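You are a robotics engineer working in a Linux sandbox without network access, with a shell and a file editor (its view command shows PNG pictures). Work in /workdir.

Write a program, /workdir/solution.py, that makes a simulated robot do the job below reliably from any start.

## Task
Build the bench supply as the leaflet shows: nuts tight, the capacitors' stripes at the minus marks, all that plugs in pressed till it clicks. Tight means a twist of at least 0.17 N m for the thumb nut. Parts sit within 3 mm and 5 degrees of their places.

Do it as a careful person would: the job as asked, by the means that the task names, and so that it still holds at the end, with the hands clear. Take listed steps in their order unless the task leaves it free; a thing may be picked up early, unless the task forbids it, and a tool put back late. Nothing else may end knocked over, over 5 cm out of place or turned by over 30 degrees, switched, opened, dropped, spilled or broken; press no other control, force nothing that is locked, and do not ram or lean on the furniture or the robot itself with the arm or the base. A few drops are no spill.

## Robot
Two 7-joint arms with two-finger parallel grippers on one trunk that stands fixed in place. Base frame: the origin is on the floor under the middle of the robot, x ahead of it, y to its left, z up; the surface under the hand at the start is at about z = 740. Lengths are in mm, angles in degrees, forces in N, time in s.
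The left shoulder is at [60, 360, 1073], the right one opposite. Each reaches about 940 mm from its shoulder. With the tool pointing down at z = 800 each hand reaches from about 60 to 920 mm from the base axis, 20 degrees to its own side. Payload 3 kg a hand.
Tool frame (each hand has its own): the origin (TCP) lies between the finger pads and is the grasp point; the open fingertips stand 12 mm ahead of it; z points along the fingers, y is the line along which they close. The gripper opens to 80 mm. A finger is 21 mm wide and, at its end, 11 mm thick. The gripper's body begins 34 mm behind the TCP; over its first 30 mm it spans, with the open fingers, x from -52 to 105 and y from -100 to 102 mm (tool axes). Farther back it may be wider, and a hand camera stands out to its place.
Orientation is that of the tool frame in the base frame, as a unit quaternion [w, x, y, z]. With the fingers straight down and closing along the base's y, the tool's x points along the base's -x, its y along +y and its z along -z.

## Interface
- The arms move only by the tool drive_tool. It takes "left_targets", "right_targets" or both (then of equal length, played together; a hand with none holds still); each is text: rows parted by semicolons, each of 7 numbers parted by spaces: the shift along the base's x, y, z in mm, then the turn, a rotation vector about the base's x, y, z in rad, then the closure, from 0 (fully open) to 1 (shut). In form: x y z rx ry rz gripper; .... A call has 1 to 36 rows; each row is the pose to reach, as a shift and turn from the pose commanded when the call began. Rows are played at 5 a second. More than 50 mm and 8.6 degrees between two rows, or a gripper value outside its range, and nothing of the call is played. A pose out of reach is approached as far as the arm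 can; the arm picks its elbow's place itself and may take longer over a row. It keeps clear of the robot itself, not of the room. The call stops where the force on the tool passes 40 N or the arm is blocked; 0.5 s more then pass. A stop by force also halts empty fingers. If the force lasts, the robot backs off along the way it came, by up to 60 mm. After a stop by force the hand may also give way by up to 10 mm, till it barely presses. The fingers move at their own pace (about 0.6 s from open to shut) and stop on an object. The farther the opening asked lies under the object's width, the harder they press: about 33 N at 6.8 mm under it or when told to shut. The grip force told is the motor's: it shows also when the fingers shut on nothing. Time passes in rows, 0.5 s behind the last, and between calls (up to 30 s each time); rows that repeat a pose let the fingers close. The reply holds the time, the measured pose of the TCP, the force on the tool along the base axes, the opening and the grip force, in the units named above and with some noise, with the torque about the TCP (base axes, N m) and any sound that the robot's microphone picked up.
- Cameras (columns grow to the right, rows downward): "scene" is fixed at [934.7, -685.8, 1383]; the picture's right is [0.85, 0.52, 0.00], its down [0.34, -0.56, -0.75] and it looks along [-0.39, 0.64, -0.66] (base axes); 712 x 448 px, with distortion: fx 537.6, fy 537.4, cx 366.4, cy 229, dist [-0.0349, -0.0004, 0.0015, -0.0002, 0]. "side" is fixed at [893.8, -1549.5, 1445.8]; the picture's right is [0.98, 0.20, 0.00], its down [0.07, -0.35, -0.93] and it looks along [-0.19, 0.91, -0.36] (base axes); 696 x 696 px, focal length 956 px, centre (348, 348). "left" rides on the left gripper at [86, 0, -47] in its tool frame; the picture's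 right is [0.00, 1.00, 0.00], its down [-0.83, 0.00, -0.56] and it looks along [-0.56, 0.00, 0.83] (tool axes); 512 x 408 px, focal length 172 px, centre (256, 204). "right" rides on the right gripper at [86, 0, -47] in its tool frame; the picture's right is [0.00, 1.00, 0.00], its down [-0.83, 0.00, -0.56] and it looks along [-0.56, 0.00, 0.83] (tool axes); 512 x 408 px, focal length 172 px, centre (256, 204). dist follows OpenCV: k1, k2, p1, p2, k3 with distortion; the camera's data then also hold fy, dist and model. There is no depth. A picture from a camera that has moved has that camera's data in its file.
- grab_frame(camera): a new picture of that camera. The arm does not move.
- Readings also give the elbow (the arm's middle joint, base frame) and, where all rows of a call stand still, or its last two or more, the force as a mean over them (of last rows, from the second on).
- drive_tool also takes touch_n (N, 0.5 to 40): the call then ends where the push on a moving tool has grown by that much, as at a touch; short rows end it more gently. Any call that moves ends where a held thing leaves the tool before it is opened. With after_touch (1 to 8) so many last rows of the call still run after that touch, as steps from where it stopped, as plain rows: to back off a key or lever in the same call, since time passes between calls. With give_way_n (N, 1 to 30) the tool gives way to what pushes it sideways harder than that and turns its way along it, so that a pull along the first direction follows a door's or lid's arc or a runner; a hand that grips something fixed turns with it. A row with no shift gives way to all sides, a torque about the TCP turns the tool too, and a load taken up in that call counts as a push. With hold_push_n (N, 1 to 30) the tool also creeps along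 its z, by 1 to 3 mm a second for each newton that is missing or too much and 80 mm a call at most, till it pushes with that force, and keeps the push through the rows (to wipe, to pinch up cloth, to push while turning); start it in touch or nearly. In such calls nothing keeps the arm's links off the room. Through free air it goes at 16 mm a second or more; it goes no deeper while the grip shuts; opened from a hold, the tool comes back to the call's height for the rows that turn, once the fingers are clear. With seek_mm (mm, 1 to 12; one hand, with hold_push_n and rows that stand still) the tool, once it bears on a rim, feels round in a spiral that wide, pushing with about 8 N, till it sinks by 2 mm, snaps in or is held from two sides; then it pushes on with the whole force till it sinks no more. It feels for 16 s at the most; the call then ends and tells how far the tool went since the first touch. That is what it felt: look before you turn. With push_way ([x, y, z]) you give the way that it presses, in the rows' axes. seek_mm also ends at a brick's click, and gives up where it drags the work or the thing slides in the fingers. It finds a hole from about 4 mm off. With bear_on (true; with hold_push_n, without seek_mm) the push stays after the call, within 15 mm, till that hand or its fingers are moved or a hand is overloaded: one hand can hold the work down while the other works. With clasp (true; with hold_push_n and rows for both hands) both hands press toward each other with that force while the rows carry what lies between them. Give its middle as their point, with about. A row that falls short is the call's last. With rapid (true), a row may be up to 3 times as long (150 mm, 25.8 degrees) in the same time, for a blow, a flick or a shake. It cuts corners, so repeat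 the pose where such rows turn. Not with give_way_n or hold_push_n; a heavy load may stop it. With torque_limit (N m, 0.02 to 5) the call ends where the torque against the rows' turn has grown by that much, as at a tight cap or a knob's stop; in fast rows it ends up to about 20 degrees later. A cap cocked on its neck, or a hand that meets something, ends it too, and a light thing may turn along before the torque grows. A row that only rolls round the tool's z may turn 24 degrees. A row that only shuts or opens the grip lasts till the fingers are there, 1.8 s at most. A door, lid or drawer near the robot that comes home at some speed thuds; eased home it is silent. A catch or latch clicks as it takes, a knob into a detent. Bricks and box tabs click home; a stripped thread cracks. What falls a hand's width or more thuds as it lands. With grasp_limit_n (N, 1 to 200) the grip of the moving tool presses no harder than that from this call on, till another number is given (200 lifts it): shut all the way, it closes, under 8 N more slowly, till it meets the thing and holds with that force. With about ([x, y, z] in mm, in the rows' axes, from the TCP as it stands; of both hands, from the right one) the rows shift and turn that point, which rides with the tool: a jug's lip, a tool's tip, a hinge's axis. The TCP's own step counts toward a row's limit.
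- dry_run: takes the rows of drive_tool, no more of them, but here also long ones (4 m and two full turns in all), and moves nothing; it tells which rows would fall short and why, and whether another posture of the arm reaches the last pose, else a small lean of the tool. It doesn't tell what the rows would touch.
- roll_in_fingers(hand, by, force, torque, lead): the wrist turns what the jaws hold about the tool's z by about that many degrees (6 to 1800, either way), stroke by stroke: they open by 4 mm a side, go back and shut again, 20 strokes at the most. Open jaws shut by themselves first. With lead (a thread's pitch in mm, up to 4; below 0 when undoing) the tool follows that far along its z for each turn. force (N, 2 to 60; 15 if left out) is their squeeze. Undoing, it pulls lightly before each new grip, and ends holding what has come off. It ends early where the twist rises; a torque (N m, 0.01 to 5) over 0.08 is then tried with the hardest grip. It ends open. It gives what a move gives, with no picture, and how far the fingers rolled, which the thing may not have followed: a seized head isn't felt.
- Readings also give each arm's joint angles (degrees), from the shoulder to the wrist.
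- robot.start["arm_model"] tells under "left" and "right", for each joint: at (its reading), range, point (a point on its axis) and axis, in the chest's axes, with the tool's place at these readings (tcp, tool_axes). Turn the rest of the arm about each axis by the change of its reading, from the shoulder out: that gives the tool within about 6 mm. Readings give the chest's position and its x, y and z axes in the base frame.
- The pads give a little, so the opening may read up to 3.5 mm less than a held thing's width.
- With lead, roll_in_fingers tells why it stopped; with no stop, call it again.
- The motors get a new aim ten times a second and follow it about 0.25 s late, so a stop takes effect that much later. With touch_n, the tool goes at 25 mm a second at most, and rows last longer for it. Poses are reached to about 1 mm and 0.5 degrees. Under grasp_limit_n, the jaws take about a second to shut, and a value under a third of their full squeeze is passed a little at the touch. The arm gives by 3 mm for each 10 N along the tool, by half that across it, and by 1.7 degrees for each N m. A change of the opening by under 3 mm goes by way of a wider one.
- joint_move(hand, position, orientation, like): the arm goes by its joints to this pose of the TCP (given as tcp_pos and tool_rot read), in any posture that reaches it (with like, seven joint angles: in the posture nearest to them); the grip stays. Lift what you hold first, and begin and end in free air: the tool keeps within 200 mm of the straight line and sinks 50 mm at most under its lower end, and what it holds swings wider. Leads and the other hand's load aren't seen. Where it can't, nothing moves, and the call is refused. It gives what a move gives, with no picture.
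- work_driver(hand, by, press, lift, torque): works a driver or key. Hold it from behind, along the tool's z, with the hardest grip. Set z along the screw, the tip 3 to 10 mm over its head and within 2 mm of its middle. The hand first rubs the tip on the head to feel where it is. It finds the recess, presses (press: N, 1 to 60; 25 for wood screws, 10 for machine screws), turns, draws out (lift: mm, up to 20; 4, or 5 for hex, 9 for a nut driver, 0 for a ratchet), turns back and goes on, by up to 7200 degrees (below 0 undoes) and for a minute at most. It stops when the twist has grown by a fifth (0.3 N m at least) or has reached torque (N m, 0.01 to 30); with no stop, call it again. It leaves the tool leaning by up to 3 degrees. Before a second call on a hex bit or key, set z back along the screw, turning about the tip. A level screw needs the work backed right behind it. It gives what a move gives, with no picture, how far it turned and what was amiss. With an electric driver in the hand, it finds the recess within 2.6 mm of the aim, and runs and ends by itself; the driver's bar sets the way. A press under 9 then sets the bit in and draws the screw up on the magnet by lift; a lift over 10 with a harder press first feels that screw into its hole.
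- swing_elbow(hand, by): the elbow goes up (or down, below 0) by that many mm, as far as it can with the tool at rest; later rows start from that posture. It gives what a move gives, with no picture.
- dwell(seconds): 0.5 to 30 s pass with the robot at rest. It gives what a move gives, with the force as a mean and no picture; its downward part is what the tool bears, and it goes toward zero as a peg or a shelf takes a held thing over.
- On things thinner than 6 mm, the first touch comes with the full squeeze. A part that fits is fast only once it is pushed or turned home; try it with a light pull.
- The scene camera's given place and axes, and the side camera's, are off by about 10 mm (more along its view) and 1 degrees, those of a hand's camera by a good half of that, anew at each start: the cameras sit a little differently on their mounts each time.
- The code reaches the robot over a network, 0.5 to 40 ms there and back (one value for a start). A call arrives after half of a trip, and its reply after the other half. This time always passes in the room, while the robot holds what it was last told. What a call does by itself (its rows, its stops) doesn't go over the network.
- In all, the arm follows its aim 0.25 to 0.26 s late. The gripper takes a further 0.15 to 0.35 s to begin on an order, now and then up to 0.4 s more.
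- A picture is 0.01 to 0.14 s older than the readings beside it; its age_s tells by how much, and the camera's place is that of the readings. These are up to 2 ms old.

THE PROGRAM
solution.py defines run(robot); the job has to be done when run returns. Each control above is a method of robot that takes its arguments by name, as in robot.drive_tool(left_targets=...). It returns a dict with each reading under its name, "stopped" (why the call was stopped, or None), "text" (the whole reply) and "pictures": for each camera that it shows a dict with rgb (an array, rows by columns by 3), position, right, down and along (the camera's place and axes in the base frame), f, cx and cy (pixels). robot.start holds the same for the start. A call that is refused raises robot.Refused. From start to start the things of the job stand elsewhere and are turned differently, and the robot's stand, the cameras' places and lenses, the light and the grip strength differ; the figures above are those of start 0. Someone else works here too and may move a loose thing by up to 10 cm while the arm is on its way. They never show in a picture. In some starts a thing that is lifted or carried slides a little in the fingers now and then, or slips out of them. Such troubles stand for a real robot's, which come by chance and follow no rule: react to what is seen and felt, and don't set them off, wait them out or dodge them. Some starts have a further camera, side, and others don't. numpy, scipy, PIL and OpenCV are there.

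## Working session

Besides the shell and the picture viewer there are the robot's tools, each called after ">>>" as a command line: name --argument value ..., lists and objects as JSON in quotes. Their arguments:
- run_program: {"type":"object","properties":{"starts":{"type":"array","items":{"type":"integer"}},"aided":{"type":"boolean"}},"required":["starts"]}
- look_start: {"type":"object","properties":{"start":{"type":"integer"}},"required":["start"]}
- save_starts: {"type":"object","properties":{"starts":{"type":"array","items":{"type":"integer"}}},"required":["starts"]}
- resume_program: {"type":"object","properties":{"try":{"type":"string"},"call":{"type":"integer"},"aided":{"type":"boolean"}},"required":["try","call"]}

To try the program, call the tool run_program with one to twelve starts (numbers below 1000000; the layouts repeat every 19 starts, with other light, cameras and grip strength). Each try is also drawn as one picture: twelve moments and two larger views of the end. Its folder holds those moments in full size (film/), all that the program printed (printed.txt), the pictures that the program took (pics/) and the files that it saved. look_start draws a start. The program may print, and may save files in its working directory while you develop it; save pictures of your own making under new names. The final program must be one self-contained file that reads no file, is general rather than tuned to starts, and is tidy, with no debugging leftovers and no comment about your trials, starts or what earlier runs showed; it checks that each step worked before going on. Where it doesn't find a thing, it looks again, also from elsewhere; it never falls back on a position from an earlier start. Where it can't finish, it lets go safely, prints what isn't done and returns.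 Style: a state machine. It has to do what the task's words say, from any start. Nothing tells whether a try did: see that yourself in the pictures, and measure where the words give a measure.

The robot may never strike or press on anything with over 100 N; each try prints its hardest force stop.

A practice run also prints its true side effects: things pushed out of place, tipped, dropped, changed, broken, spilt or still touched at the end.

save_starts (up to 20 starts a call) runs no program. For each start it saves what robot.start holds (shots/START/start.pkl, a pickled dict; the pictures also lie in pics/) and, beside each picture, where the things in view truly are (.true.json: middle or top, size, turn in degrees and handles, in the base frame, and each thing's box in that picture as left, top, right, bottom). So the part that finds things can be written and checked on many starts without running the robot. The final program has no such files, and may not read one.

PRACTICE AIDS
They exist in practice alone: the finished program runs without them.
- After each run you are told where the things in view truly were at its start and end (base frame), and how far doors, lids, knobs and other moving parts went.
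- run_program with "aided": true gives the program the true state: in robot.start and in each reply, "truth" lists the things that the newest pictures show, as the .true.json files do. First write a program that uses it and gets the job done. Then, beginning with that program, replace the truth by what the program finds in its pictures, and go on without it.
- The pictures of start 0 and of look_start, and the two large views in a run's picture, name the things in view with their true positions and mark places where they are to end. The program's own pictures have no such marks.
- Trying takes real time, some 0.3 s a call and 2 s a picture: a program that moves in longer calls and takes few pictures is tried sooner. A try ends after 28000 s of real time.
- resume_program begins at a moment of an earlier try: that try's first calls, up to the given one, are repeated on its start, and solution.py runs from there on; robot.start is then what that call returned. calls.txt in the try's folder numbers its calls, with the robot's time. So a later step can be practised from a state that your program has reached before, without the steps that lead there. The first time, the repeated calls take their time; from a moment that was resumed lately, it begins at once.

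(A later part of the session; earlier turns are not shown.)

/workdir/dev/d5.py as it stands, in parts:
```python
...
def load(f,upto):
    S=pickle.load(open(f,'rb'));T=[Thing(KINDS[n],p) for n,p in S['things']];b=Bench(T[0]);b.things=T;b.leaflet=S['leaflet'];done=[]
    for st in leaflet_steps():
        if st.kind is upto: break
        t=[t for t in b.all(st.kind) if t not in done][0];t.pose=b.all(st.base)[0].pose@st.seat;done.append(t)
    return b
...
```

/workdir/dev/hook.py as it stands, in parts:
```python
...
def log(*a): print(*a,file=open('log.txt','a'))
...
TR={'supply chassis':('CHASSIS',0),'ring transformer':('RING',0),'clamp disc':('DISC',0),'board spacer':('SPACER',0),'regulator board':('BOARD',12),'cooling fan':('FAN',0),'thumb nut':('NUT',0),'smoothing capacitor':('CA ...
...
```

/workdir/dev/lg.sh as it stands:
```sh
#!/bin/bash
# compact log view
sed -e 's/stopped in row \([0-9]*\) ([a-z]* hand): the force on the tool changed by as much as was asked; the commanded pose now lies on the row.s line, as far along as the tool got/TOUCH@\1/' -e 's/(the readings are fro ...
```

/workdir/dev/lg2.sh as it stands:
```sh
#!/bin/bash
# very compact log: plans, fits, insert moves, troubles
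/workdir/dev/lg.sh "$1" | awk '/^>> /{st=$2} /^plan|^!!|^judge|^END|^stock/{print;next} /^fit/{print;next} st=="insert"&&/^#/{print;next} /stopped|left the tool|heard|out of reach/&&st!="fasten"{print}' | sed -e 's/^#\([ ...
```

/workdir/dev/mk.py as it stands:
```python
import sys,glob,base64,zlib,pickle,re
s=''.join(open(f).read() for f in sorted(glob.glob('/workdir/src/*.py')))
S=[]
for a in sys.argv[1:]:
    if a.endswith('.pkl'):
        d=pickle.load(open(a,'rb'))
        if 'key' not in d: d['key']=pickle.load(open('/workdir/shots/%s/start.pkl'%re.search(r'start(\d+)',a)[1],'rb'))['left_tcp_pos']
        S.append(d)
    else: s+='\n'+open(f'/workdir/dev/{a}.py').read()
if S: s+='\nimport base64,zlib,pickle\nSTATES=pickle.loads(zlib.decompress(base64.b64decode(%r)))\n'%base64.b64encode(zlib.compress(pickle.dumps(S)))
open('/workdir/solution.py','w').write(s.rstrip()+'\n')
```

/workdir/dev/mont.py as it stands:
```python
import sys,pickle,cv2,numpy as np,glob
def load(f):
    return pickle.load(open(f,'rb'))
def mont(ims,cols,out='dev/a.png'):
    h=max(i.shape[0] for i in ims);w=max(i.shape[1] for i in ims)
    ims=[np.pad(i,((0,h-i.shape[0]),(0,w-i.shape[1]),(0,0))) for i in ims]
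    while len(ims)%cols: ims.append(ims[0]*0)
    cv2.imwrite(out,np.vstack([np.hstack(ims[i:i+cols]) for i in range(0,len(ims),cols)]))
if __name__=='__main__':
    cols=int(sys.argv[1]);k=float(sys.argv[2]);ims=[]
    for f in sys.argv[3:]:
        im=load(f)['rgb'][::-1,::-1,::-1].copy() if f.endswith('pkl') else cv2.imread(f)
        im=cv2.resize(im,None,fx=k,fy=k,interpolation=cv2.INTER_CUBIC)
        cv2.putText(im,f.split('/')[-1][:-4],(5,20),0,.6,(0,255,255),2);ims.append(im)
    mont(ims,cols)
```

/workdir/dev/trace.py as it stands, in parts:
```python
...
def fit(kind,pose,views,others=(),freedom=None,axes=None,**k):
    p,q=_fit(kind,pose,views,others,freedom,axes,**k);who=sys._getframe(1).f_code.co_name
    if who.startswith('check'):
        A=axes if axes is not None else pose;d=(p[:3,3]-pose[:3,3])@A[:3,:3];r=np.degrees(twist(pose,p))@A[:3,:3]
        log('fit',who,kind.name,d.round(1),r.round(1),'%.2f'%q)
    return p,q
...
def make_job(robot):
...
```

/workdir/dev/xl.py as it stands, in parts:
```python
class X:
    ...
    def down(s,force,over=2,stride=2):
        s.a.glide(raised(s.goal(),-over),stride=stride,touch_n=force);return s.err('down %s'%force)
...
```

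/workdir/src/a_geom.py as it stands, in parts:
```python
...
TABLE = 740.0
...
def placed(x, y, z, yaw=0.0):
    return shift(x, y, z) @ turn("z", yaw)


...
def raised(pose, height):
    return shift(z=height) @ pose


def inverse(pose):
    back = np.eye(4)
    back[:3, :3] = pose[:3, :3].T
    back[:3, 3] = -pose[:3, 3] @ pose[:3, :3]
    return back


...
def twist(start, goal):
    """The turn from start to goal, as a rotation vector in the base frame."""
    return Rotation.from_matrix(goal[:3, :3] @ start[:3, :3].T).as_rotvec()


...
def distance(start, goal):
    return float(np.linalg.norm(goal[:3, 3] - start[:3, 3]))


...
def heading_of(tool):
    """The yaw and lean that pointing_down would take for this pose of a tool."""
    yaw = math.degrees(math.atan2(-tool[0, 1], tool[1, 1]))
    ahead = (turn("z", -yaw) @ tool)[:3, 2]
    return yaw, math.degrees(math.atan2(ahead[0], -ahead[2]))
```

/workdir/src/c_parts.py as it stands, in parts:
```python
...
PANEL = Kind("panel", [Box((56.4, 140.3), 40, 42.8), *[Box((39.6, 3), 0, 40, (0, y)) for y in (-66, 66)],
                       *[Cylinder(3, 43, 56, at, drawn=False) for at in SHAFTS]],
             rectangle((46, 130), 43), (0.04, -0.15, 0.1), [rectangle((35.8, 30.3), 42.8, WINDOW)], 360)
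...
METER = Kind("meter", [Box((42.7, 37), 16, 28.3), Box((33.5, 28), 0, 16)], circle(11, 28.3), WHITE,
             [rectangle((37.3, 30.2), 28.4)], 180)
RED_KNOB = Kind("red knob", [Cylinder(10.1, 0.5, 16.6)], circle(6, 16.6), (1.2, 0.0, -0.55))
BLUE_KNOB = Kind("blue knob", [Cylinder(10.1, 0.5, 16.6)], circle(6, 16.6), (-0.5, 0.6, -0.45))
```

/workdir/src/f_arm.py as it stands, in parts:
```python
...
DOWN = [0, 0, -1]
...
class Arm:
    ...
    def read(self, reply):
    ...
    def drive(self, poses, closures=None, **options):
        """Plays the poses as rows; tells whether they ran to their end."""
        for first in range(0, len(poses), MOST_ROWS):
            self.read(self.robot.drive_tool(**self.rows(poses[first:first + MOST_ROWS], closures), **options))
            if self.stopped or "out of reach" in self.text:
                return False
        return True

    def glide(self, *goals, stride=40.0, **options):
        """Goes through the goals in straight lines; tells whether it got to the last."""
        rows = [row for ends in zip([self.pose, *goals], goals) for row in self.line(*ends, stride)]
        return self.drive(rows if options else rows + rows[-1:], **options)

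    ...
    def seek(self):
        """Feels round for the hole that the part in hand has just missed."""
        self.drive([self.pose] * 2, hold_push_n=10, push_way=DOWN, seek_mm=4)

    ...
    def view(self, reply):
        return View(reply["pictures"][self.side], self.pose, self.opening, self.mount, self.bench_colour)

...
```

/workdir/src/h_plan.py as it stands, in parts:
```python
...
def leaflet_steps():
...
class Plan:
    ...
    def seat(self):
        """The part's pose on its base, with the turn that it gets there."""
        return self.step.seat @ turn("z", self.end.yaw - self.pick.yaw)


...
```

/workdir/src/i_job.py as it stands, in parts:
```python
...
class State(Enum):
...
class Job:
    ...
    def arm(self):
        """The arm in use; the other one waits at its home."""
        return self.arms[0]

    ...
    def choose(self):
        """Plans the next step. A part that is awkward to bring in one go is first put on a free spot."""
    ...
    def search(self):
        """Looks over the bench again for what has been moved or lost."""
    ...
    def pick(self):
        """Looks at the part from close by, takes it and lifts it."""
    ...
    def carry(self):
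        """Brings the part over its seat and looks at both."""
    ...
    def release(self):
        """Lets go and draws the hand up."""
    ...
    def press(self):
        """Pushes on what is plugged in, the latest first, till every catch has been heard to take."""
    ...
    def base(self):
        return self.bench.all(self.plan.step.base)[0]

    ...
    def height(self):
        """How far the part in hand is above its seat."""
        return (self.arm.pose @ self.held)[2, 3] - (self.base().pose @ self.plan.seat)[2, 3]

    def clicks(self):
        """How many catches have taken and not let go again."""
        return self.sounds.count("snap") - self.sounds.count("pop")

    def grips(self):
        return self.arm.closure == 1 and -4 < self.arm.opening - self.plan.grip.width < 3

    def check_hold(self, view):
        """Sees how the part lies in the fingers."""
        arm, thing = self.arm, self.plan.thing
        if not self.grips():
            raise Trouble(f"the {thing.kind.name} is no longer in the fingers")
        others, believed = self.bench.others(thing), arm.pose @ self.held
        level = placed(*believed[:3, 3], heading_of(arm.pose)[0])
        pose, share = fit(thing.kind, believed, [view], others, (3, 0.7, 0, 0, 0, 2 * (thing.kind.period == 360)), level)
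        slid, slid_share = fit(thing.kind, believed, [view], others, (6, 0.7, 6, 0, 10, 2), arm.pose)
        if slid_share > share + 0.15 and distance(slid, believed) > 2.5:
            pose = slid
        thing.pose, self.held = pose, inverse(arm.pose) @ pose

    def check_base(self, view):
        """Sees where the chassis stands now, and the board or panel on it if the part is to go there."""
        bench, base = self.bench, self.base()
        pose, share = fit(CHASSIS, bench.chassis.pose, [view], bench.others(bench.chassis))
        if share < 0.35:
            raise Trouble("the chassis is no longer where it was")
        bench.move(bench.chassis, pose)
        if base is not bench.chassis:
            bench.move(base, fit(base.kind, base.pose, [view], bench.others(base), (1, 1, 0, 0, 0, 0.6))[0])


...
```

```bash
cd /workdir && dev/lg.sh runs/019_start12/log.txt | awk '/^plan blue/{f=1} f' | grep '^#' | cut -c1-230 | tail -32; echo 14;  dev/lg2.sh runs/019_start14/log.txt 170 | awk '/^plan rect/{f=1} /^plan fuse/{f=0} /^plan pane/{f=1} f' | grep -v "^base ch" | grep -v 't4} F[^T]*err' | cut -c1-170
```

```text
#587 t=1116 r n=24 [254.6, 9.3, -43.4] -> 913.4 -125.7 70.0 F[-1.0, 0.2, -0.1] op 32.5 g 0 
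#589 t=1119 r n=8 [-1.2, -2.2, -42.1] {touch_n: 5} -> 913.2 -129.1 25.4 F[0.1, 0.3, 0.4] op 32.5 g 0 
#590 t=1120 r n=2 [-1.0, 1.2, -1.5] {touch_n: 5} -> 911.9 -128.3 24.8 F[0.4, -0.5, 0.2] op 32.5 g 0 
#591 t=1121 r n=2 [0.0, 0.0, 0.0] {grasp_limit_n: 200} -> 911.9 -128.4 25.0 F[0.5, 0.0, 0.4] op 18.7 g 34 
#592 t=1122 r n=4 [0.0, 0.0, 7.5] -> 913.3 -127.3 32.4 F[-0.5, -0.1, 0.0] op 18.7 g 34 
#593 t=1126 r n=14 [-281.4, -32.6, 82.6] -> 629.1 -162.2 116.8 F[0.1, 0.3, -0.4] op 18.7 g 34 
#595 t=1128 r n=6 [2.3, 1.8, -18.8] {touch_n: 4} -> 633.3 -158.1 97.2 F[1.1, 0.4, -0.5] op 18.7 g 35 err [-1.5 2.6 17.2] [ 0. 0.2 -0.4]
#596 t=1129 r n=5 [-1.9, -2.3, -3.2] {touch_n: 4} -> 633.1 -159.5 95.5 F[0.2, -0.5, -0.1] op 18.7 g 34 err [-0.1 1.8 15.5] [-0.2 -0.3 -0.3]
#597 t=1131 r n=5 [-1.7, -0.9, -4.0] {touch_n: 4} -> 632.0 -159.5 93.6 F[-0.2, -0.5, -0.5] op 18.7 g 34 err [-0.6 0.6 13.6] [-0.6 0. 0.1]
#598 t=1132 r n=11 [-0.6, -0.9, -17.6] {touch_n: 4} -> 632.1 -160.0 92.2 F[-0.8, 0.4, -0.9] op 18.7 g 34 err [-0. 0.5 12.2] [-0.6 -0.1 0.1]
#599 t=1135 r n=16 [0.0, 0.0, -20.2] {touch_n: 8} -> 632.3 -159.3 88.9 F[-1.8, -1.0, 1.6] op 18.7 g 34 TOUCH@9 err [-0.6 0.7 8.9] [-1.3 -0.1 0.1]
#600 t=1144 r n=2 [0.0, 0.0, 0.0] {hold_push_n: 10, seek_mm: 4} -> 631.6 -159.5 84.5 F[-1.0, -0.2, 0.1] op 18.9 g 34 the right tool went since the first touch: [-0.7, -0.4, -4.1] err [-0.7 -0.1 4.5] [-1.3 -0.1 0.1]
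#601 t=1144 r n=12 [0.0, 0.0, -15.0] {touch_n: 13} -> 631.6 -159.5 84.5 F[-0.3, -0.5, -0.7] op 18.9 g 34 err [-0.7 -0.1 4.5] [-1.3 -0.1 0.1]
#602 t=1146 r n=14 [0.0, 0.0, -18.0] {touch_n: 19} -> 631.5 -159.1 79.2 F[-7.0, -3.9, 7.3] op 18.9 g 34 err [-1. -0.1 -0.8] [-1.5 -0.3 -0.3]
#603 t=1148 r n=7 [0.0, 0.0, 15.8] -> 633.6 -158.0 92.7 F[-0.1, -0.4, 0.4] op 18.9 g 34 heard: pop
#604 t=1150 r n=5 [-2.2, -2.4, 22.3] -> 630.2 -161.1 116.0 F[-0.5, -0.5, -0.6] op 18.9 g 34 
#606 t=1151 r n=3 [0.3, 1.4, -9.8] {touch_n: 4} -> 631.3 -161.1 115.5 F[0.6, -0.8, 0.3] op 18.9 g 34 err [ 1.3 -4.6 27.3] [-8.4 0.5 0.8]
#607 t=1152 r n=9 [-0.8, 1.4, -13.3] {touch_n: 4} -> 631.3 -160.2 116.9 F[0.1, 0.4, -0.2] op 19.0 g 34 err [ 0.5 -4.3 28.7] [-8.4 0.5 0.2]
#608 t=1153 r n=11 [-0.8, 0.5, -17.2] {touch_n: 4} -> 632.2 -159.8 116.7 F[0.2, -0.5, 0.4] op 19.0 g 34 err [ 0.6 -3.1 28.5] [-8. 0.2 0.3]
#609 t=1154 r n=19 [-1.7, 0.1, -32.5] {touch_n: 4} -> 633.1 -159.9 115.7 F[-0.5, 0.2, 0.2] op 19.0 g 34 err [ 1. -2.3 27.5] [-8. 0.2 0.3]
#610 t=1156 r n=26 [0.0, 0.0, -35.5] {touch_n: 8} -> 633.4 -158.3 111.3 F[-0.1, -0.1, -1.1] op 19.0 g 34 err [-0.4 -1.4 23.1] [-8. 0.2 0.3]
#611 t=1169 r n=2 [0.0, 0.0, 0.0] {hold_push_n: 10, seek_mm: 4} -> 633.4 -158.3 107.2 F[0.3, 0.4, -0.4] op 19.1 g 34 err [-0.4 -1.4 19. ] [-8. 0.2 0.3]
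#612 t=1170 r n=2 [0.0, 0.0, 2.0] -> 633.5 -158.3 107.7 F[0.4, -0.5, 0.1] op 19.1 g 34 
#613 t=1171 r n=4 [-3.0, -1.4, 15.5] -> 634.3 -159.2 121.1 F[-0.6, -0.2, 0.7] op 19.1 g 34 
#614 t=1172 r n=2 [0.0, 0.0, 2.0] -> 634.1 -159.2 122.5 F[-0.1, 0.5, -0.9] op 19.1 g 34 
#615 t=1172 r n=3 [-3.6, -0.5, 0.7] -> 634.1 -159.1 122.6 F[-0.5, -0.2, 0.0] op 19.1 g 34 
#616 t=1174 r n=15 [-270.3, 257.8, -39.4] -> 624.8 -149.3 123.5 F[0.6, 0.3, 0.0] op 19.1 g 34 
#617 t=1180 r n=28 [-274.8, -250.7, 186.5] -> 347.7 -400.1 311.6 F[-1.4, -0.4, -0.4] op 19.1 g 34 
14
plan rectifier PLUG right score 0.98 ease 1.00/1.00 tip 3 w 21.4 skew 0.0 lean 0 yaw -46->-47 open 33/33 cpu 0 [693.6 -248.2 11.0 | yaw -46.1 tilt 0.0]
judge pick rectifier [-0.6 0.2 0. ] 1.3 0.46
hold rectifier [0.1 0. 0. ] [0. -0. -0.] 0.86
hold rectifier [-1. -0. 0.5] [0. -0.4 0. ] 0.81
base board [-0.3 0. 0. ] [0. 0. 0.1] 0.93
#350 {t4} F[0.0, -0.4, 0.0] op 20.8 TOUCH@8 err [-0.3 -0.3 0.5] [0.1 0.3 -0.1]
#351 {t8} F[0.1, -0.6, 0.2] op 20.8 TOUCH@4 err [-0.3 0.2 0.1] [0.1 0.3 -0.1]
#352 {t13} F[-0.2, -0.1, 0.3] op 20.8 TOUCH@6 err [-0.2 0.2 0.1] [0.1 0.3 -0.1]
#353 {t19} F[-1.1, -0.9, 1.5] op 20.8 TOUCH@9 err [0.1 0.1 -0. ] [0.1 0.3 -0.1]
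!! TROUBLE insert Trouble(the rectifier did not go in)
hold rectifier [0.4 -0. 0. ] [0. 0. -0.] 0.71
hold rectifier [1.6 0.2 -1. ] [-0. -1. -0.1] 0.76
base board [0.2 0.1 0. ] [0. 0. -0.1] 0.87
#360 {t4} F[-0.2, 0.4, -2.5] op 20.8 heard: snap / TOUCH@7 err [-0. -0.3 0.1] [0.1 -0.2 -0.4]
judge check rectifier [-0.5 -0.3 0. ] 0.2 0.36
plan panel PLUG right score 0.95 ease 1.00/1.00 tip 34 w 19 skew 0.0 lean 0 yaw 52->-47 open 31/31 cpu 0 [711.0 11.8 0.0 | yaw 52.4 tilt 0.0]
judge pick panel [0.6 0.3 0. ] -0.0 0.64
hold panel [-0.3 -0.2 0. ] [-0. -0. 0.1] 0.74
hold panel [0.6 -0.2 -0.3] [0. -0. -0.1] 0.75
#426 {t4} F[-1.1, 0.3, 0.3] op 18.2 TOUCH@7 err [-0.2 -0.1 1. ] [0.1 0. 0.1]
#427 {t8} F[-0.4, 0.0, 0.7] op 18.2 heard: snap / TOUCH@6 err [0.1 0.2 -0.3] [0.3 0.1 0.2]
judge check panel [0.5 0.3 0. ] 0.0 0.63
plan meter CLIP right score 0.91 ease 1.00/1.00 tip 18.5 w 42.7 skew 0.0 lean 10 yaw 34->43 open 55/55 cpu 0 [827.0 -130.7 0.0 | yaw -56.4 tilt 0.0]
judge pick meter [-0. -0.3 0. ] 0.3 0.75
#438 F[-1.2, -0.1, 0.4] op 0.0  the held thing left the tool
!! TROUBLE carry Trouble(the arm was stopped on its way)
stock [(chassis, [601.3 -76.5 0.0 | yaw -47.2 tilt 0.0]), (red knob, [805.7 -49.2 0.0 | yaw -47.1 tilt 0.0]), (blue knob, [881.3 -170.1 0.0 | yaw -47.1 tilt 0.0]), (high 
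plan meter CLIP right score 0.90 ease 1.00/1.00 tip 18.5 w 42.7 skew 0.0 lean 10 yaw 34->43 open 55/55 cpu 0 [828.3 -128.3 0.0 | yaw -56.1 tilt 0.0]
judge pick meter [0. 0.1 0. ] 0.1 0.83
hold meter [-0.2 0.1 0. ] [0. -0. -0.] 0.63
hold meter [-1.7 0. 1.7] [0. 0.2 -0.2] 0.76
base panel [-0.1 -0.3 0. ] [0. 0. -0.1] 0.97
#476 {t4} F[0.1, -0.2, 0.9] op 0.0 heard: snap, pop / TOUCH@7
!! TROUBLE press Trouble(a catch has not clicked)
stock [(chassis, [601.5 -76.4 0.0 | yaw -47.1 tilt 0.0]), (red knob, [805.7 -49.2 0.0 | yaw -47.1 tilt 0.0]), (blue knob, [881.3 -170.1 0.0 | yaw -47.1 tilt 0.0]), (high 
plan meter CLIP right score 0.96 ease 1.00/1.00 tip 18.5 w 42.7 skew 0.0 lean 0 yaw 43->43 open 55/55 cpu 0 [696.4 -126.0 36.0 | yaw -47.2 tilt 0.0]
judge pick meter [-0.2 -0.3 0. ] -0.2 0.90
hold meter [1.8 -0.1 0. ] [0. 0. 0.] 0.63
hold meter [-3. -0.3 0.6] [-0. -1.1 -0.5] 0.70
base panel [0.3 0.1 0. ] [0. 0. -0.1] 0.08
#547 {t4} F[0.9, 0.8, -0.5] op 43.0 TOUCH@9 err [0.5 0.2 7.2] [-0.3 -0. 0.2]
#548 {t8} F[1.5, 1.3, 1.0] op 43.0 TOUCH@5 err [0.1 -0.1 7.3] [-0.1 -0.1 0.2]
#549 {t13} F[2.2, 1.8, -0.9] op 43.0 err [-0.9 0.4 2.6] [0.3 0. 0.2]
!! TROUBLE press Trouble(a catch has not clicked)
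stock [(chassis, [601.7 -76.4 0.0 | yaw -47.1 tilt 0.0]), (red knob, [805.7 -49.2 0.0 | yaw -47.1 tilt 0.0]), (blue knob, [881.3 -170.1 0.0 | yaw -47.1 tilt 0.0]), (high 
plan meter CLIP right score 0.96 ease 1.00/1.00 tip 18.5 w 42.7 skew 0.0 lean 0 yaw 43->43 open 55/55 cpu 0 [696.9 -126.2 36.0 | yaw -47.3 tilt 0.0]
judge pick meter [-0.5 0.1 0. ] -0.1 0.98
hold meter [0.5 0.1 0. ] [-0. -0. 0.] 0.78
hold meter [-1.3 -0. 0.7] [-0. 0.4 -0.1] 0.76
base panel [0.3 0.1 0. ] [0. 0. -0.1] 0.07
!! TROUBLE press Trouble(a catch has not clicked)
END 3 [snap, snap, snap, snap, snap, snap, snap, snap, pop]
```

```bash
cd /workdir
python3 - <<'E'
import pickle,glob
f=sorted(glob.glob('runs/019_start6/w*.pkl'))
d=pickle.load(open(f[21],'rb'));print(len(f),d['truth'][:4])
E
grep -n "" runs/019_start12/calls.txt | sed -n '625,640p' | cut -c1-300; ls runs/019_start12 | grep -v '^w\|^st_'
```

```text
74 [{'name': 'supply chassis', 'centre': [610.0, -56.0, 774.0], 'size': [270.0, 160.0, 69.0], 'yaw': -46.0, 'tilt': 0, 'foot_top_z': [740.0, 809.0]}, {'name': 'ring transformer', 'centre': [361.0, 83.0, 755.0], 'size': [58.0, 58.0, 30.0], 'yaw': -49.0, 'tilt': 0, 'foot_top_z': [740.0, 770.0]}, {'name': 'clamp disc', 'centre': [427.0, 46.0, 746.0], 'size': [44.0, 44.0, 12.0], 'yaw': -45.0, 'tilt': 0, 'foot_top_z': [740.0, 752.0]}, {'name': 'board spacer', 'centre': [497.0, -1.0, 756.0], 'size': [14.0, 14.0, 14.0], 'yaw': -94.0, 'tilt': 0, 'foot_top_z': [749.0, 763.0]}]
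625:625 1132.3 s drive_tool
626:626 1134.6 s drive_tool
627:627 1143.5 s drive_tool
628:628 1144.4 s drive_tool
629:629 1146.5 s drive_tool
630:630 1148.5 s drive_tool
631:631 1150.0 s drive_tool
632:632 1150.0 s grab_frame
633:633 1151.2 s drive_tool
634:634 1152.2 s drive_tool
635:635 1153.3 s drive_tool
636:636 1154.4 s drive_tool
637:637 1156.4 s drive_tool
638:638 1168.9 s drive_tool
639:639 1169.8 s drive_tool
640:640 1170.8 s drive_tool
calls.txt
film
film.png
joints.txt
log.txt
pics
printed.txt
solution.py
```

```bash
cd /workdir && export OMP_NUM_THREADS=1 && cat > dev/e6.py <<'E'
exec(open('/workdir/dev/off.py').read())
NM={globals()[v[0]].name:k for k,v in TR.items()}
def events(run):
    "yield (state, kindname, plan dict, view name, grip xyz)"
    st=None;plan=None;grip=None
    for l in open(f'runs/{run}/log.txt'):
        if l.startswith('>>'): st=l.split()[1]
        m=re.match(r'plan (.*) (STACK|SCREW|PLUG|CLIP|REST) (\w+) score.* tip (\S+) w (\S+) skew (\S+) lean (\S+) yaw.*\[(\S+) (\S+) (\S+) \| yaw (\S+)',l)
        if m: plan=dict(kind=m[1],fix=m[2],tip=float(m[4]),lean=float(m[7]),pose=placed(float(m[8]),float(m[9]),TABLE+float(m[10]),float(m[11])))
        m=re.search(r'grasp_limit_n.: 200} -> (\S+) (\S+) (\S+)',l)
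        if m and st=='pick': grip=np.array([float(m[1]),float(m[2]),TABLE+float(m[3])])
        m=re.match(r'   look (\S+)',l)
        if m and plan: yield st,plan,m[1],grip
if __name__=='__main__':
  for run in sys.argv[1:]:
    o=[]
    for st,plan,name,grip in events(run):
        if plan['kind'] not in NM or st not in('pick','carry'): continue
        d=pickle.load(open(f'runs/{run}/{name}.pkl','rb'));T=[t for t in d['truth'] if t['name']==NM[plan['kind']]]
        if not T: continue
        t=min(T,key=lambda t:np.linalg.norm(t['centre']-d['tool'][:3,3]))
        if st=='pick': before=(np.array(t['centre'])-0,d['tool']);continue
        a=(before[0]-grip)@before[1][:3,:3];b=carry(inverse(d['tool']),t['centre'])
        o.append('%s%s t%d'%(plan['kind'][:4],(b-a).round(1),t['tilt']))
    print(run,'; '.join(o))
E
python3 dev/e6.py 019_start6 019_start9 019_start11 019_start12 019_start14 | sed 's/\[ */[/g; s/  */ /g'
```

```text
019_start6 spac[-1. -0.2 0.3] t1; spac[0.1 2.2 0.1] t0; tran[-0.3 0.4 -0.2] t0; boar[-0.9 0.4 -0.7] t0; clam[0.8 1.2 4.7] t0; thum[0.3 -1.1 -0.2] t1; thum[-0.2 0. -0. ] t1; thum[0.9 -0.5 0.6] t0; capa[-0.1 0. 2.9] t0; capa[-0.1 -0.5 -0.6] t0; rela[-0.2 1.2 0.2] t0; rect[-0.2 0.3 0.2] t0; fuse[0. 0.9 0.3] t1; heat[0.1 -0.1 0.2] t0; fan[0.4 0. -1.8] t1
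019_start9 spac[0. -1.1 0.3] t0; spac[-0.5 -1.3 -0. ] t1; tran[0.5 -0.7 0.6] t0; boar[-0.3 0.8 0.7] t0; clam[-0.1 -0.7 -0.2] t0; thum[1.5 0.6 -0.1] t1; thum[0.5 -0.1 0.5] t0; thum[1.1 0.2 -0.2] t0; capa[-0.5 0.3 -0.4] t1; capa[-0.7 -0.5 -0.1] t1; rela[-0.3 1.3 -0.3] t1; rect[0.2 -1.1 -0.1] t0; fuse[-0.3 1.2 -0.4] t0; heat[-0.5 -1. -0.6] t0; fan[-0.4 -0.7 -0.8] t0; fan[-0.8 0.3 -0.1] t0
019_start11 spac[0.4 0.6 -0.7] t1; spac[0.1 1.5 -0.3] t0; tran[-0.1 0.3 -0.6] t1; boar[-0.4 0.6 -0.4] t0; clam[-0.1 -0.4 0. ] t1; thum[-0.4 -0.8 0.4] t1; thum[0. -0.6 -0.2] t0; thum[-0.4 -0.6 0.3] t53; thum[-0.7 -0.6 0.3] t55
019_start12 spac[-0.7 0.5 -0.5] t0; spac[-0.2 0.5 -1.6] t27; spac[-0.7 0.7 -1.3] t27; spac[-0.5 0. 0.2] t0; tran[0.1 0.2 0.3] t0; boar[-0.5 -1. -0.9] t1; clam[-0.1 -0.4 -0.7] t1; thum[-1. 0.2 -0.4] t0; thum[0.1 -0.1 0.3] t1; thum[-0.2 -0.2 0.2] t0; capa[0.4 0.6 -0.4] t0; capa[-0. -0.4 -0.5] t0; rela[-0.2 -0.6 0.4] t1; rect[-0.4 0.5 -0.4] t0; fuse[-0.3 -0.2 -0.7] t0; heat[0.2 -0.4 -0. ] t0; fan[2.6 5.4 0.8] t0; fan[-0.4 0.5 -0.6] t0
019_start14 spac[-0.4 0.6 0.3] t1; spac[-0.3 0.8 -0.4] t0; tran[-0.4 -0.2 -0.4] t0; boar[0.1 0.5 -0.4] t0; clam[-0.7 -0.3 0.2] t0; thum[0.6 -0. -0.7] t0; thum[0.4 -1.3 0.1] t1; thum[-0. 0.1 -0.1] t0; capa[-0.3 -0.1 -0.7] t0; capa[-0.2 -0.2 0.2] t0; rela[-0.9 0.1 0.2] t1; rect[-0. -1.2 0.1] t0; rect[-0.1 -1.5 -0.1] t0; fuse[-0.1 -0. -0.4] t0; heat[-0.3 -1.7 -0.4] t0; fan[0.4 -0.3 -0.3] t1
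```

```bash
cd /workdir && for r in 015_start1 015_start4 016_start1 016_start4 019_start11 019_start14; do echo == $r; dev/lg.sh runs/$r/log.txt | grep '^#\|^plan' | grep -B3 "left the tool" | cut -c1-150 | sed 's/ F\[[^]]*\]//'; done; grep -l "left the tool" runs/*/log.txt
```

```text
== 015_start1
== 015_start4
== 016_start1
#77 t=142 l n=3 [-0.7, -0.1, -4.5] {touch_n: 5} -> 481.5 187.9 14.2 op 26.0 g 0 
#78 t=143 l n=2 [0.0, 0.0, 0.0] {grasp_limit_n: 200} -> 481.5 187.8 14.2 op 12.5 g 43 
#79 t=145 l n=4 [0.0, 0.0, 8.0] -> 481.1 187.6 22.4 op 12.5 g 43 
#80 t=147 l n=19 [120.7, -310.5, 58.8] -> 484.5 180.7 108.4 op 0.0 g 33 stopped in row 7 (left hand): the held thing left the tool
--
#146 t=248 l n=2 [0.6, 0.6, -3.8] {touch_n: 5} -> 365.3 108.0 31.7 op 69.8 g 0 
#147 t=250 l n=2 [0.0, 0.0, 0.0] {grasp_limit_n: 200} -> 365.1 107.9 31.8 op 57.5 g 43 
#148 t=251 l n=4 [0.0, 0.0, 8.0] -> 365.8 107.3 39.6 op 57.5 g 44 
#149 t=253 l n=12 [189.9, -73.1, 86.2] -> 471.9 66.5 112.2 op 0.1 g 29 stopped in row 9 (left hand): the held thing left the tool
--
#277 t=481 l n=2 [0.2, 0.2, -3.6] {touch_n: 5} -> 488.5 67.7 21.9 op 36.1 g 0 
#278 t=482 l n=2 [0.0, 0.0, 0.0] {grasp_limit_n: 200} -> 488.5 67.8 21.8 op 22.5 g 43 
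#279 t=483 l n=4 [0.0, 0.0, 8.0] -> 488.4 68.0 30.4 op 22.5 g 42 
#280 t=485 l n=13 [114.6, -190.8, 58.4] -> 509.2 31.7 107.6 op 0.1 g 32 stopped in row 7 (left hand): the held thing left the tool
== 016_start4
#418 t=764 r n=3 [-0.4, 1.9, -3.6] {touch_n: 5} -> 786.7 -226.8 46.9 op 29.0 g 0 
#419 t=765 r n=2 [0.0, 0.0, 0.0] {grasp_limit_n: 200} -> 786.7 -226.8 46.9 op 15.5 g 36 
#420 t=768 r n=10 [0.0, 0.0, 35.0] -> 787.1 -226.9 81.7 op 15.5 g 36 
#421 t=771 r n=15 [-169.8, 212.5, 28.2] -> 616.7 -13.3 128.6 op 0.0 g 28 heard: thud / stopped in row 15 (right hand): the held thi
== 019_start11
#181 t=352 r n=3 [0.6, -0.3, -4.6] {touch_n: 5} -> 540.5 116.4 21.8 op 36.3 g 0 
#182 t=353 r n=2 [0.0, 0.0, 0.0] {grasp_limit_n: 200} -> 540.5 116.2 21.6 op 22.6 g 40 
#183 t=355 r n=4 [0.0, 0.0, 8.0] -> 540.8 116.0 30.1 op 22.6 g 40 
#184 t=357 r n=14 [53.2, -248.0, 58.5] -> 553.7 58.1 109.3 op 0.0 g 28 stopped in row 7 (right hand): the held thing left the tool
== 019_start14
#435 t=847 r n=3 [-0.3, 1.1, -4.0] {touch_n: 5} -> 826.8 -131.2 33.5 op 55.2 g 0 
#436 t=849 r n=2 [0.0, 0.0, 0.0] {grasp_limit_n: 200} -> 826.8 -131.3 33.3 op 42.8 g 31 
#437 t=850 r n=4 [0.0, 0.0, 8.0] -> 827.2 -130.7 40.7 op 42.8 g 30 
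#438 t=852 r n=11 [-131.1, 4.3, 69.6] -> 741.0 -126.4 121.0 op 0.0 g 24 stopped in row 8 (right hand): the held thing left the tool
runs/013_start1/log.txt
runs/016_start1/log.txt
runs/016_start4/log.txt
runs/019_start11/log.txt
runs/019_start14/log.txt
runs/019_start6/log.txt
```

```bash
cd /workdir
dev/lg.sh runs/019_start14/log.txt | sed -n '/^#46[5-9] /,/^#500/p' | grep -v "^fit\|^>>" | head -36 | cut -c1-170;  dev/lg.sh runs/019_start12/log.txt | grep '^#56[0-9]' | cut -c1-170; tail -22 runs/019_start12/joints.txt | head -12 | cut -c1-200; python3 -c "
import pickle;d=pickle.load(open('shots/1/start.pkl','rb'))['arm_model']
for s in ('left','right'): print(s,d[s])"
```

```text
#465 t=899 r n=13 [-132.6, 3.2, 69.5] -> 695.6 -126.7 109.9 F[0.1, 0.7, 1.0] op 42.8 g 31 
#467 t=901 r n=5 [1.2, 0.9, -17.5] {touch_n: 4} -> 698.0 -125.7 92.5 F[-0.7, 1.0, 0.6] op 42.8 g 31 err [ 0.8 0.9 24.1] [-0. -0.1 0.1]
#468 t=903 r n=5 [-1.2, -0.1, -4.1] {touch_n: 4} -> 697.0 -125.3 87.6 F[-0.6, -0.3, -0.3] op 42.8 g 31 err [-0.4 0.6 19.2] [0.2 0.3 0.1]
#469 t=904 r n=2 [-0.2, -0.5, -1.7] {touch_n: 4} -> 696.4 -125.1 85.6 F[0.9, 0.1, -0.6] op 42.8 g 32 err [-0.6 0.2 17.2] [ 0. -0.2 0. ]
#470 t=906 r n=10 [0.4, -0.7, -14.2] {touch_n: 4} -> 696.5 -125.6 71.4 F[-0.7, -0.3, 0.0] op 42.8 g 31 err [-0.3 -0.2 3. ] [-0.2 -0. 0.1]
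#471 t=907 r n=2 [0.0, 0.0, 0.0] -> 696.7 -125.5 71.8 F[-0.2, 0.5, 0.0] op 54.8 g 0 
#472 t=909 r n=5 [0.0, 0.0, 10.0] -> 697.1 -126.7 81.9 F[-0.2, 0.3, -0.3] op 54.8 g 0 
#473 t=910 r n=3 [0.0, 0.0, 30.0] -> 697.1 -126.2 112.1 F[1.2, -0.3, -1.3] op 54.8 g 0 
#474 t=912 r n=3 [-0.7, 0.2, -15.8] -> 695.7 -125.7 96.4 F[0.1, 0.0, -0.2] op 0.0 g 24 
#475 t=913 r n=5 [0.7, -0.3, -14.1] {touch_n: 4} -> 696.8 -126.5 82.4 F[-0.8, -0.1, -0.2] op 0.0 g 24 
#476 t=915 r n=9 [0.0, 0.0, -10.1] {touch_n: 4} -> 697.8 -126.6 76.4 F[0.1, -0.2, 0.9] op 0.0 g 24 heard: snap, pop / TOUCH@7
#477 t=917 r n=7 [0.0, 0.0, -6.6] {touch_n: 9} -> 697.8 -125.7 76.4 F[-0.4, 0.1, -0.5] op 0.0 g 25 TOUCH@6
#478 t=919 r n=9 [0.0, 0.0, -9.6] {touch_n: 15} -> 696.9 -125.0 76.4 F[-0.9, -0.3, 2.0] op 0.0 g 24 TOUCH@9
#479 t=921 r n=6 [0.0, 0.0, 30.0] -> 696.4 -127.4 106.3 F[0.0, -0.4, 0.1] op 0.0 g 24 
#480 t=923 r n=6 [-64.0, 83.9, -12.6] -> 632.5 -42.2 92.4 F[-0.1, 0.3, -0.4] op 0.0 g 24 
#481 t=925 r n=5 [-0.1, -1.3, -12.7] {touch_n: 4} -> 633.6 -42.6 80.2 F[0.2, 0.0, -0.9] op 0.0 g 24 
#482 t=927 r n=9 [0.0, 0.0, -10.5] {touch_n: 4} -> 632.0 -42.4 74.3 F[-0.3, 1.2, -1.4] op 0.0 g 24 TOUCH@8
#483 t=928 r n=7 [0.0, 0.0, -7.1] {touch_n: 9} -> 632.3 -42.3 74.4 F[0.2, -0.1, 0.5] op 0.0 g 24 TOUCH@5
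#484 t=930 r n=9 [0.0, 0.0, -10.2] {touch_n: 15} -> 632.7 -42.9 74.1 F[-0.5, 0.3, 0.5] op 0.0 g 24 TOUCH@6
#485 t=932 r n=6 [0.0, 0.0, 30.0] -> 633.1 -43.6 104.7 F[-0.4, 0.0, 0.4] op 0.0 g 24 
#486 t=933 r n=4 [-27.3, 28.6, -16.9] -> 606.5 -13.3 87.6 F[-0.1, -0.7, -0.1] op 0.0 g 24 
#487 t=935 r n=5 [-0.7, -1.7, -13.8] {touch_n: 4} -> 605.1 -15.9 74.5 F[0.1, 0.5, -0.3] op 0.0 g 24 
#488 t=937 r n=10 [0.0, 0.0, -10.7] {touch_n: 4} -> 604.9 -16.3 68.1 F[-0.2, 0.5, 0.2] op 0.0 g 24 TOUCH@9
#489 t=939 r n=7 [0.0, 0.0, -6.8] {touch_n: 9} -> 604.3 -16.5 68.1 F[0.6, -0.2, 0.4] op 0.0 g 24 TOUCH@5
#490 t=941 r n=9 [0.0, 0.0, -9.8] {touch_n: 15} -> 604.7 -16.2 68.1 F[-1.1, -0.5, 0.6] op 0.0 g 24 TOUCH@7
#491 t=942 r n=6 [0.0, 0.0, 30.0] -> 605.5 -16.8 96.6 F[0.7, 0.2, -0.6] op 0.0 g 24 
#492 t=946 r n=12 [-91.4, -29.0, -17.9] -> 513.2 -46.7 79.4 F[0.5, 0.5, 1.0] op 0.0 g 23 
#493 t=947 r n=5 [0.9, 0.9, -14.7] {touch_n: 4} -> 515.3 -44.9 65.4 F[-0.3, 0.1, 0.7] op 0.0 g 24 
#494 t=949 r n=10 [0.0, 0.0, -10.7] {touch_n: 4} -> 514.1 -44.1 59.2 F[-0.1, 0.5, -0.1] op 0.0 g 24 TOUCH@7
#495 t=951 r n=7 [0.0, 0.0, -7.0] {touch_n: 9} -> 514.1 -45.4 59.2 F[0.7, 0.2, -0.4] op 0.0 g 24 TOUCH@5
#496 t=952 r n=9 [0.0, 0.0, -10.0] {touch_n: 15} -> 514.1 -45.3 59.1 F[-1.0, -1.4, 2.4] op 0.0 g 23 TOUCH@6
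#497 t=954 r n=6 [0.0, 0.0, 30.0] -> 514.2 -44.7 88.1 F[0.2, 0.1, 0.6] op 0.0 g 24 
#498 t=957 r n=8 [61.1, -65.8, -1.4] -> 575.7 -109.7 87.0 F[1.0, 0.1, -0.4] op 0.0 g 24 
#499 t=958 r n=5 [-0.4, -0.8, -14.3] {touch_n: 4} -> 575.5 -110.0 72.5 F[0.4, -0.5, -0.5] op 0.0 g 24 
#500 t=960 r n=9 [0.0, 0.0, -9.8] {touch_n: 4} -> 573.7 -110.3 67.0 F[-0.1, -0.4, 0.0] op 0.0 g 24 TOUCH@8
#560 t=1062 r n=5 [-0.9, -0.8, -4.1] {touch_n: 4} -> 692.3 -106.3 86.9 F[0.3, -0.1, -0.5] op 42.9 g 34 err [-0.6 -0.1 19.1] [0.1 0.3 0.4]
#561 t=1063 r n=2 [0.4, -0.2, -1.6] {touch_n: 4} -> 693.5 -106.3 85.6 F[0.1, -0.1, -0.3] op 42.9 g 34 err [ 0.6 0.7 17.8] [-0.1 -0.3 -0.2]
#562 t=1066 r n=10 [-0.8, -0.2, -14.8] {touch_n: 4} -> 692.7 -105.8 72.1 F[1.4, 2.2, -0.8] op 42.9 g 34 err [-0.4 0.5 4.3] [ 0.1 -0.1 -0.2]
#563 t=1067 r n=2 [0.0, 0.0, 0.0] -> 692.6 -106.0 71.9 F[-0.1, -0.3, -0.5] op 54.7 g 0 
#564 t=1068 r n=5 [0.0, 0.0, 10.0] -> 692.1 -107.0 81.9 F[0.1, 0.6, 0.1] op 54.7 g 0 
#565 t=1069 r n=3 [0.0, 0.0, 30.0] -> 692.4 -107.2 113.3 F[0.1, 0.9, 0.2] op 54.7 g 0 
#566 t=1071 r n=3 [1.9, 1.4, -17.0] -> 694.2 -106.2 95.0 F[-0.4, -0.1, 0.7] op 0.0 g 27 
#567 t=1072 r n=5 [0.1, 0.4, -12.7] {touch_n: 4} -> 694.6 -104.6 82.1 F[-0.5, 0.3, 0.5] op 0.0 g 26 
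#568 t=1074 r n=9 [0.0, 0.0, -9.8] {touch_n: 4} -> 694.2 -104.7 76.5 F[-1.3, -0.8, 1.2] op 0.0 g 26 heard: snap / TOUCH@7
#569 t=1076 r n=6 [0.0, 0.0, 30.0] -> 695.3 -103.7 105.7 F[-0.5, -0.4, -0.1] op 0.0 g 26 
right [633.3, -158.1, 837.2] [-0.038, 0.92, 0.087, 0.381] [42.9, 37.3, -22.5, 134.6, -0.1, -33.2, -160.6] [265.2, -211.5, 1277.5]
right [633.1, -159.5, 835.5] [-0.034, 0.92, 0.089, 0.38] [41.4, 37.1, -20.6, 134.6, 1.9, -33.1, -163.4] [269.3, -214.1, 1278.0]
right [632.0, -159.5, 833.6] [-0.037, 0.921, 0.092, 0.376] [40.6, 37.0, -20.1, 134.6, 0.7, -32.9, -163.1] [270.3, -216.6, 1277.3]
right [632.1, -160.0, 832.2] [-0.036, 0.921, 0.092, 0.376] [44.7, 38.4, -25.4, 134.5, -4.0, -33.1, -156.8] [265.0, -204.6, 1274.2]
right [632.3, -159.3, 828.9] [-0.034, 0.923, 0.093, 0.371] [40.2, 37.5, -19.5, 134.1, 1.3, -32.3, -163.8] [272.6, -218.7, 1276.4]
right [631.6, -159.5, 824.5] [-0.034, 0.923, 0.093, 0.371] [40.1, 38.2, -19.4, 134.0, 1.2, -32.8, -163.5] [273.7, -214.7, 1270.8]
right [631.6, -159.5, 824.5] [-0.034, 0.923, 0.093, 0.371] [40.1, 38.2, -19.4, 134.0, 1.2, -32.8, -163.5] [273.7, -214.7, 1270.8]
right [631.5, -159.1, 819.2] [-0.031, 0.924, 0.09, 0.37] [43.6, 39.8, -23.4, 133.5, -1.3, -32.7, -158.9] [271.1, -207.4, 1269.5]
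right [633.6, -158.0, 832.7] [-0.031, 0.924, 0.09, 0.37] [44.2, 37.8, -24.1, 134.1, -1.6, -31.3, -159.1] [266.6, -210.6, 1276.2]
right [630.2, -161.1, 856.0] [-0.038, 0.919, 0.092, 0.381] [44.6, 34.2, -25.1, 136.5, -2.8, -31.9, -159.4] [257.2, -217.6, 1292.4]
right [631.3, -161.1, 855.5] [-0.037, 0.918, 0.092, 0.385] [42.5, 34.0, -22.3, 136.4, 0.2, -32.5, -163.1] [258.1, -221.7, 1289.4]
right [631.3, -160.2, 856.9] [-0.035, 0.918, 0.088, 0.385] [43.2, 33.9, -22.6, 136.3, 1.2, -32.1, -163.1] [255.5, -218.7, 1290.8]
left {'at': [9.27, -11.47, 6.22, 144.23, 1.68, 47.18, 14.22], 'range': [[-164.0, 164.0], [-99.0, 99.0], [-164.0, 164.0], [6.0, 174.0], [-164.0, 164.0], [-33.0, 179.0], [-209.0, 119.0]], 'point': [[60.0, 360.0, 0.0], [60.0, 360.0, 0.0], [-2.0, 370.1, 309.7], [75.9, 348.4, 326.0], [402.7, 263.0, 125.5], [402.7, 263.0, 125.5], [488.0, 241.4, 18.5]], 'axis': [[0.0, 0.0, -1.0], [0.1611, 0.9869, 0.0], [0.1962, -0.032, -0.98], [0.2649, 0.964, 0.0215], [-0.7111, 0.1802, 0.6796], [0.2457, 0.9694, 0.0], [-0.0001, 0.0, 1.0]], 'slides': [False, False, False, False, False, False, False], 'tcp': [488.0, 241.4, -81.5], 'tool_axes': [[-1.0, 0.0001, -0.0001], [0.0001, 1.0, 0.0], [0.0001, 0.0, -1.0]]}
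right {'at': [12.79, -12.93, 6.95, 136.98, 1.88, 55.87, 18.5], 'range': [[-164.0, 164.0], [-99.0, 99.0], [-164.0, 164.0], [6.0, 174.0], [-164.0, 164.0], [-33.0, 179.0], [-209.0, 119.0]], 'point': [[60.0, -360.0, 0.0], [60.0, -360.0, 0.0], [-8.9, -375.6, 308.0], [66.7, -348.3, 326.3], [411.1, -230.1, 179.1], [411.1, -230.1, 179.1], [494.6, -202.2, 72.1]], 'axis': [[0.0, 0.0, 1.0], [-0.2213, 0.9752, 0.0], [-0.2182, -0.0495, 0.9747], [-0.3347, 0.942, -0.0271], [0.785, 0.2628, -0.5611], [-0.3173, 0.9483, 0.0002], [0.0, 0.0002, -1.0]], 'slides': [False, False, False, False, False, False, False], 'tcp': [494.6, -202.1, -27.9], 'tool_axes': [[-1.0, 0.0, 0.0], [0.0, 1.0, 0.0002], [0.0, 0.0002, -1.0]]}
```

```bash
cd /workdir && export OMP_NUM_THREADS=1 && ls runs/019_start*/st_0[34]*.pkl && python3 - <<'E'
s=open('src/i_job.py').read()
a=s.index("        level = placed(*believed[:3, 3], heading_of(arm.pose)[0])")
b=s.index("    def check_base")
s=s[:a]+'''        fits = [fit(thing.kind, raised(believed, -slide), [view], others, (0.3, 0.3, 2, 0, 0, 0), reaches=(3, 2, 1.5))
                for slide in (0, 3, 6)]
        pose = max(fits, key=lambda entry: entry[1])[0]
        thing.pose = raised(believed, pose[2, 3] - believed[2, 3]) if distance(pose, believed) > 1.5 else believed
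        self.held = inverse(arm.pose) @ thing.pose

'''+s[b:]
open('src/i_job.py','w').write(s)
E
cat > dev/x21.py <<'E'
def run(robot):
    j=make_job(robot);steps=leaflet_steps();rng=np.random.default_rng(int(abs(robot.start['left_tcp_pos'][0]*10)))
    j.todo=[s for s in steps if s.kind in(PANEL,METER,RED_KNOB,BLUE_KNOB)]
    j.choose();j.pick();j.carry();arm=j.arm
    def err():
        e=inverse(j.base().pose@j.plan.seat)@arm.pose@j.held;return '%s %s'%(e[:3,3].round(2),np.degrees(twist(np.eye(4),e)).round(1))
    def at(dx,dy,z,yaw=0): return j.base().pose@j.plan.seat@placed(dx,dy,z,yaw)@inverse(j.held)
    for h,s in((16,6),(12,2),(9.5,2)): arm.glide(at(0,0,h),stride=s,touch_n=4)
    arm.glide(at(0,0,3),stride=2,touch_n=4)
    if j.height()>5: arm.seek();log('T first seek',err(),j.sounds)
    for i in range(22):
        dx,dy=rng.uniform(-1,1,2)*(2.5,2);yaw=rng.uniform(-1,1)*(i%3==2)
        n=len(j.sounds)
        arm.glide(raised(arm.pose,(4.5,7)[i%2]-j.height()),stride=1.5)
        up=j.sounds[n:];n=len(j.sounds);hu=j.height()
        arm.glide(at(dx,dy,3,yaw),stride=1.5);o='T %d up %.1f %s aim %.1f %.1f F%s'%(i,hu,up,dx,dy,arm.force)
        for f in(4,9,15):
            arm.press(f,j.height()+2+f/2)
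            if j.sounds[n:]: break
        o+=' f%d %s %s F%s'%(f,j.sounds[n:],err(),arm.force)
        if not j.sounds[n:]:
            arm.drive([arm.pose]*2,hold_push_n=8,push_way=DOWN,seek_mm=2);o+=' SEEK %s %s'%(j.sounds[n:],err())
        log(o)
        if not j.grips(): return
    j.sounds[:]=['snap']*j.clicks()
    st=j.release()
    for k in range(30):
        if st in(State.FINISH,State.RECOVER): break
        try: st=getattr(j,st.value)()
        except Trouble: break
    log('END',j.sounds)
E
python3 dev/mk.py hook trace x21 runs/019_start{6,9,12,14,11}/st_039.pkl
```

```text
runs/019_start11/st_039.pkl
runs/019_start12/st_039.pkl
runs/019_start14/st_039.pkl
runs/019_start6/st_039.pkl
runs/019_start9/st_039.pkl
```

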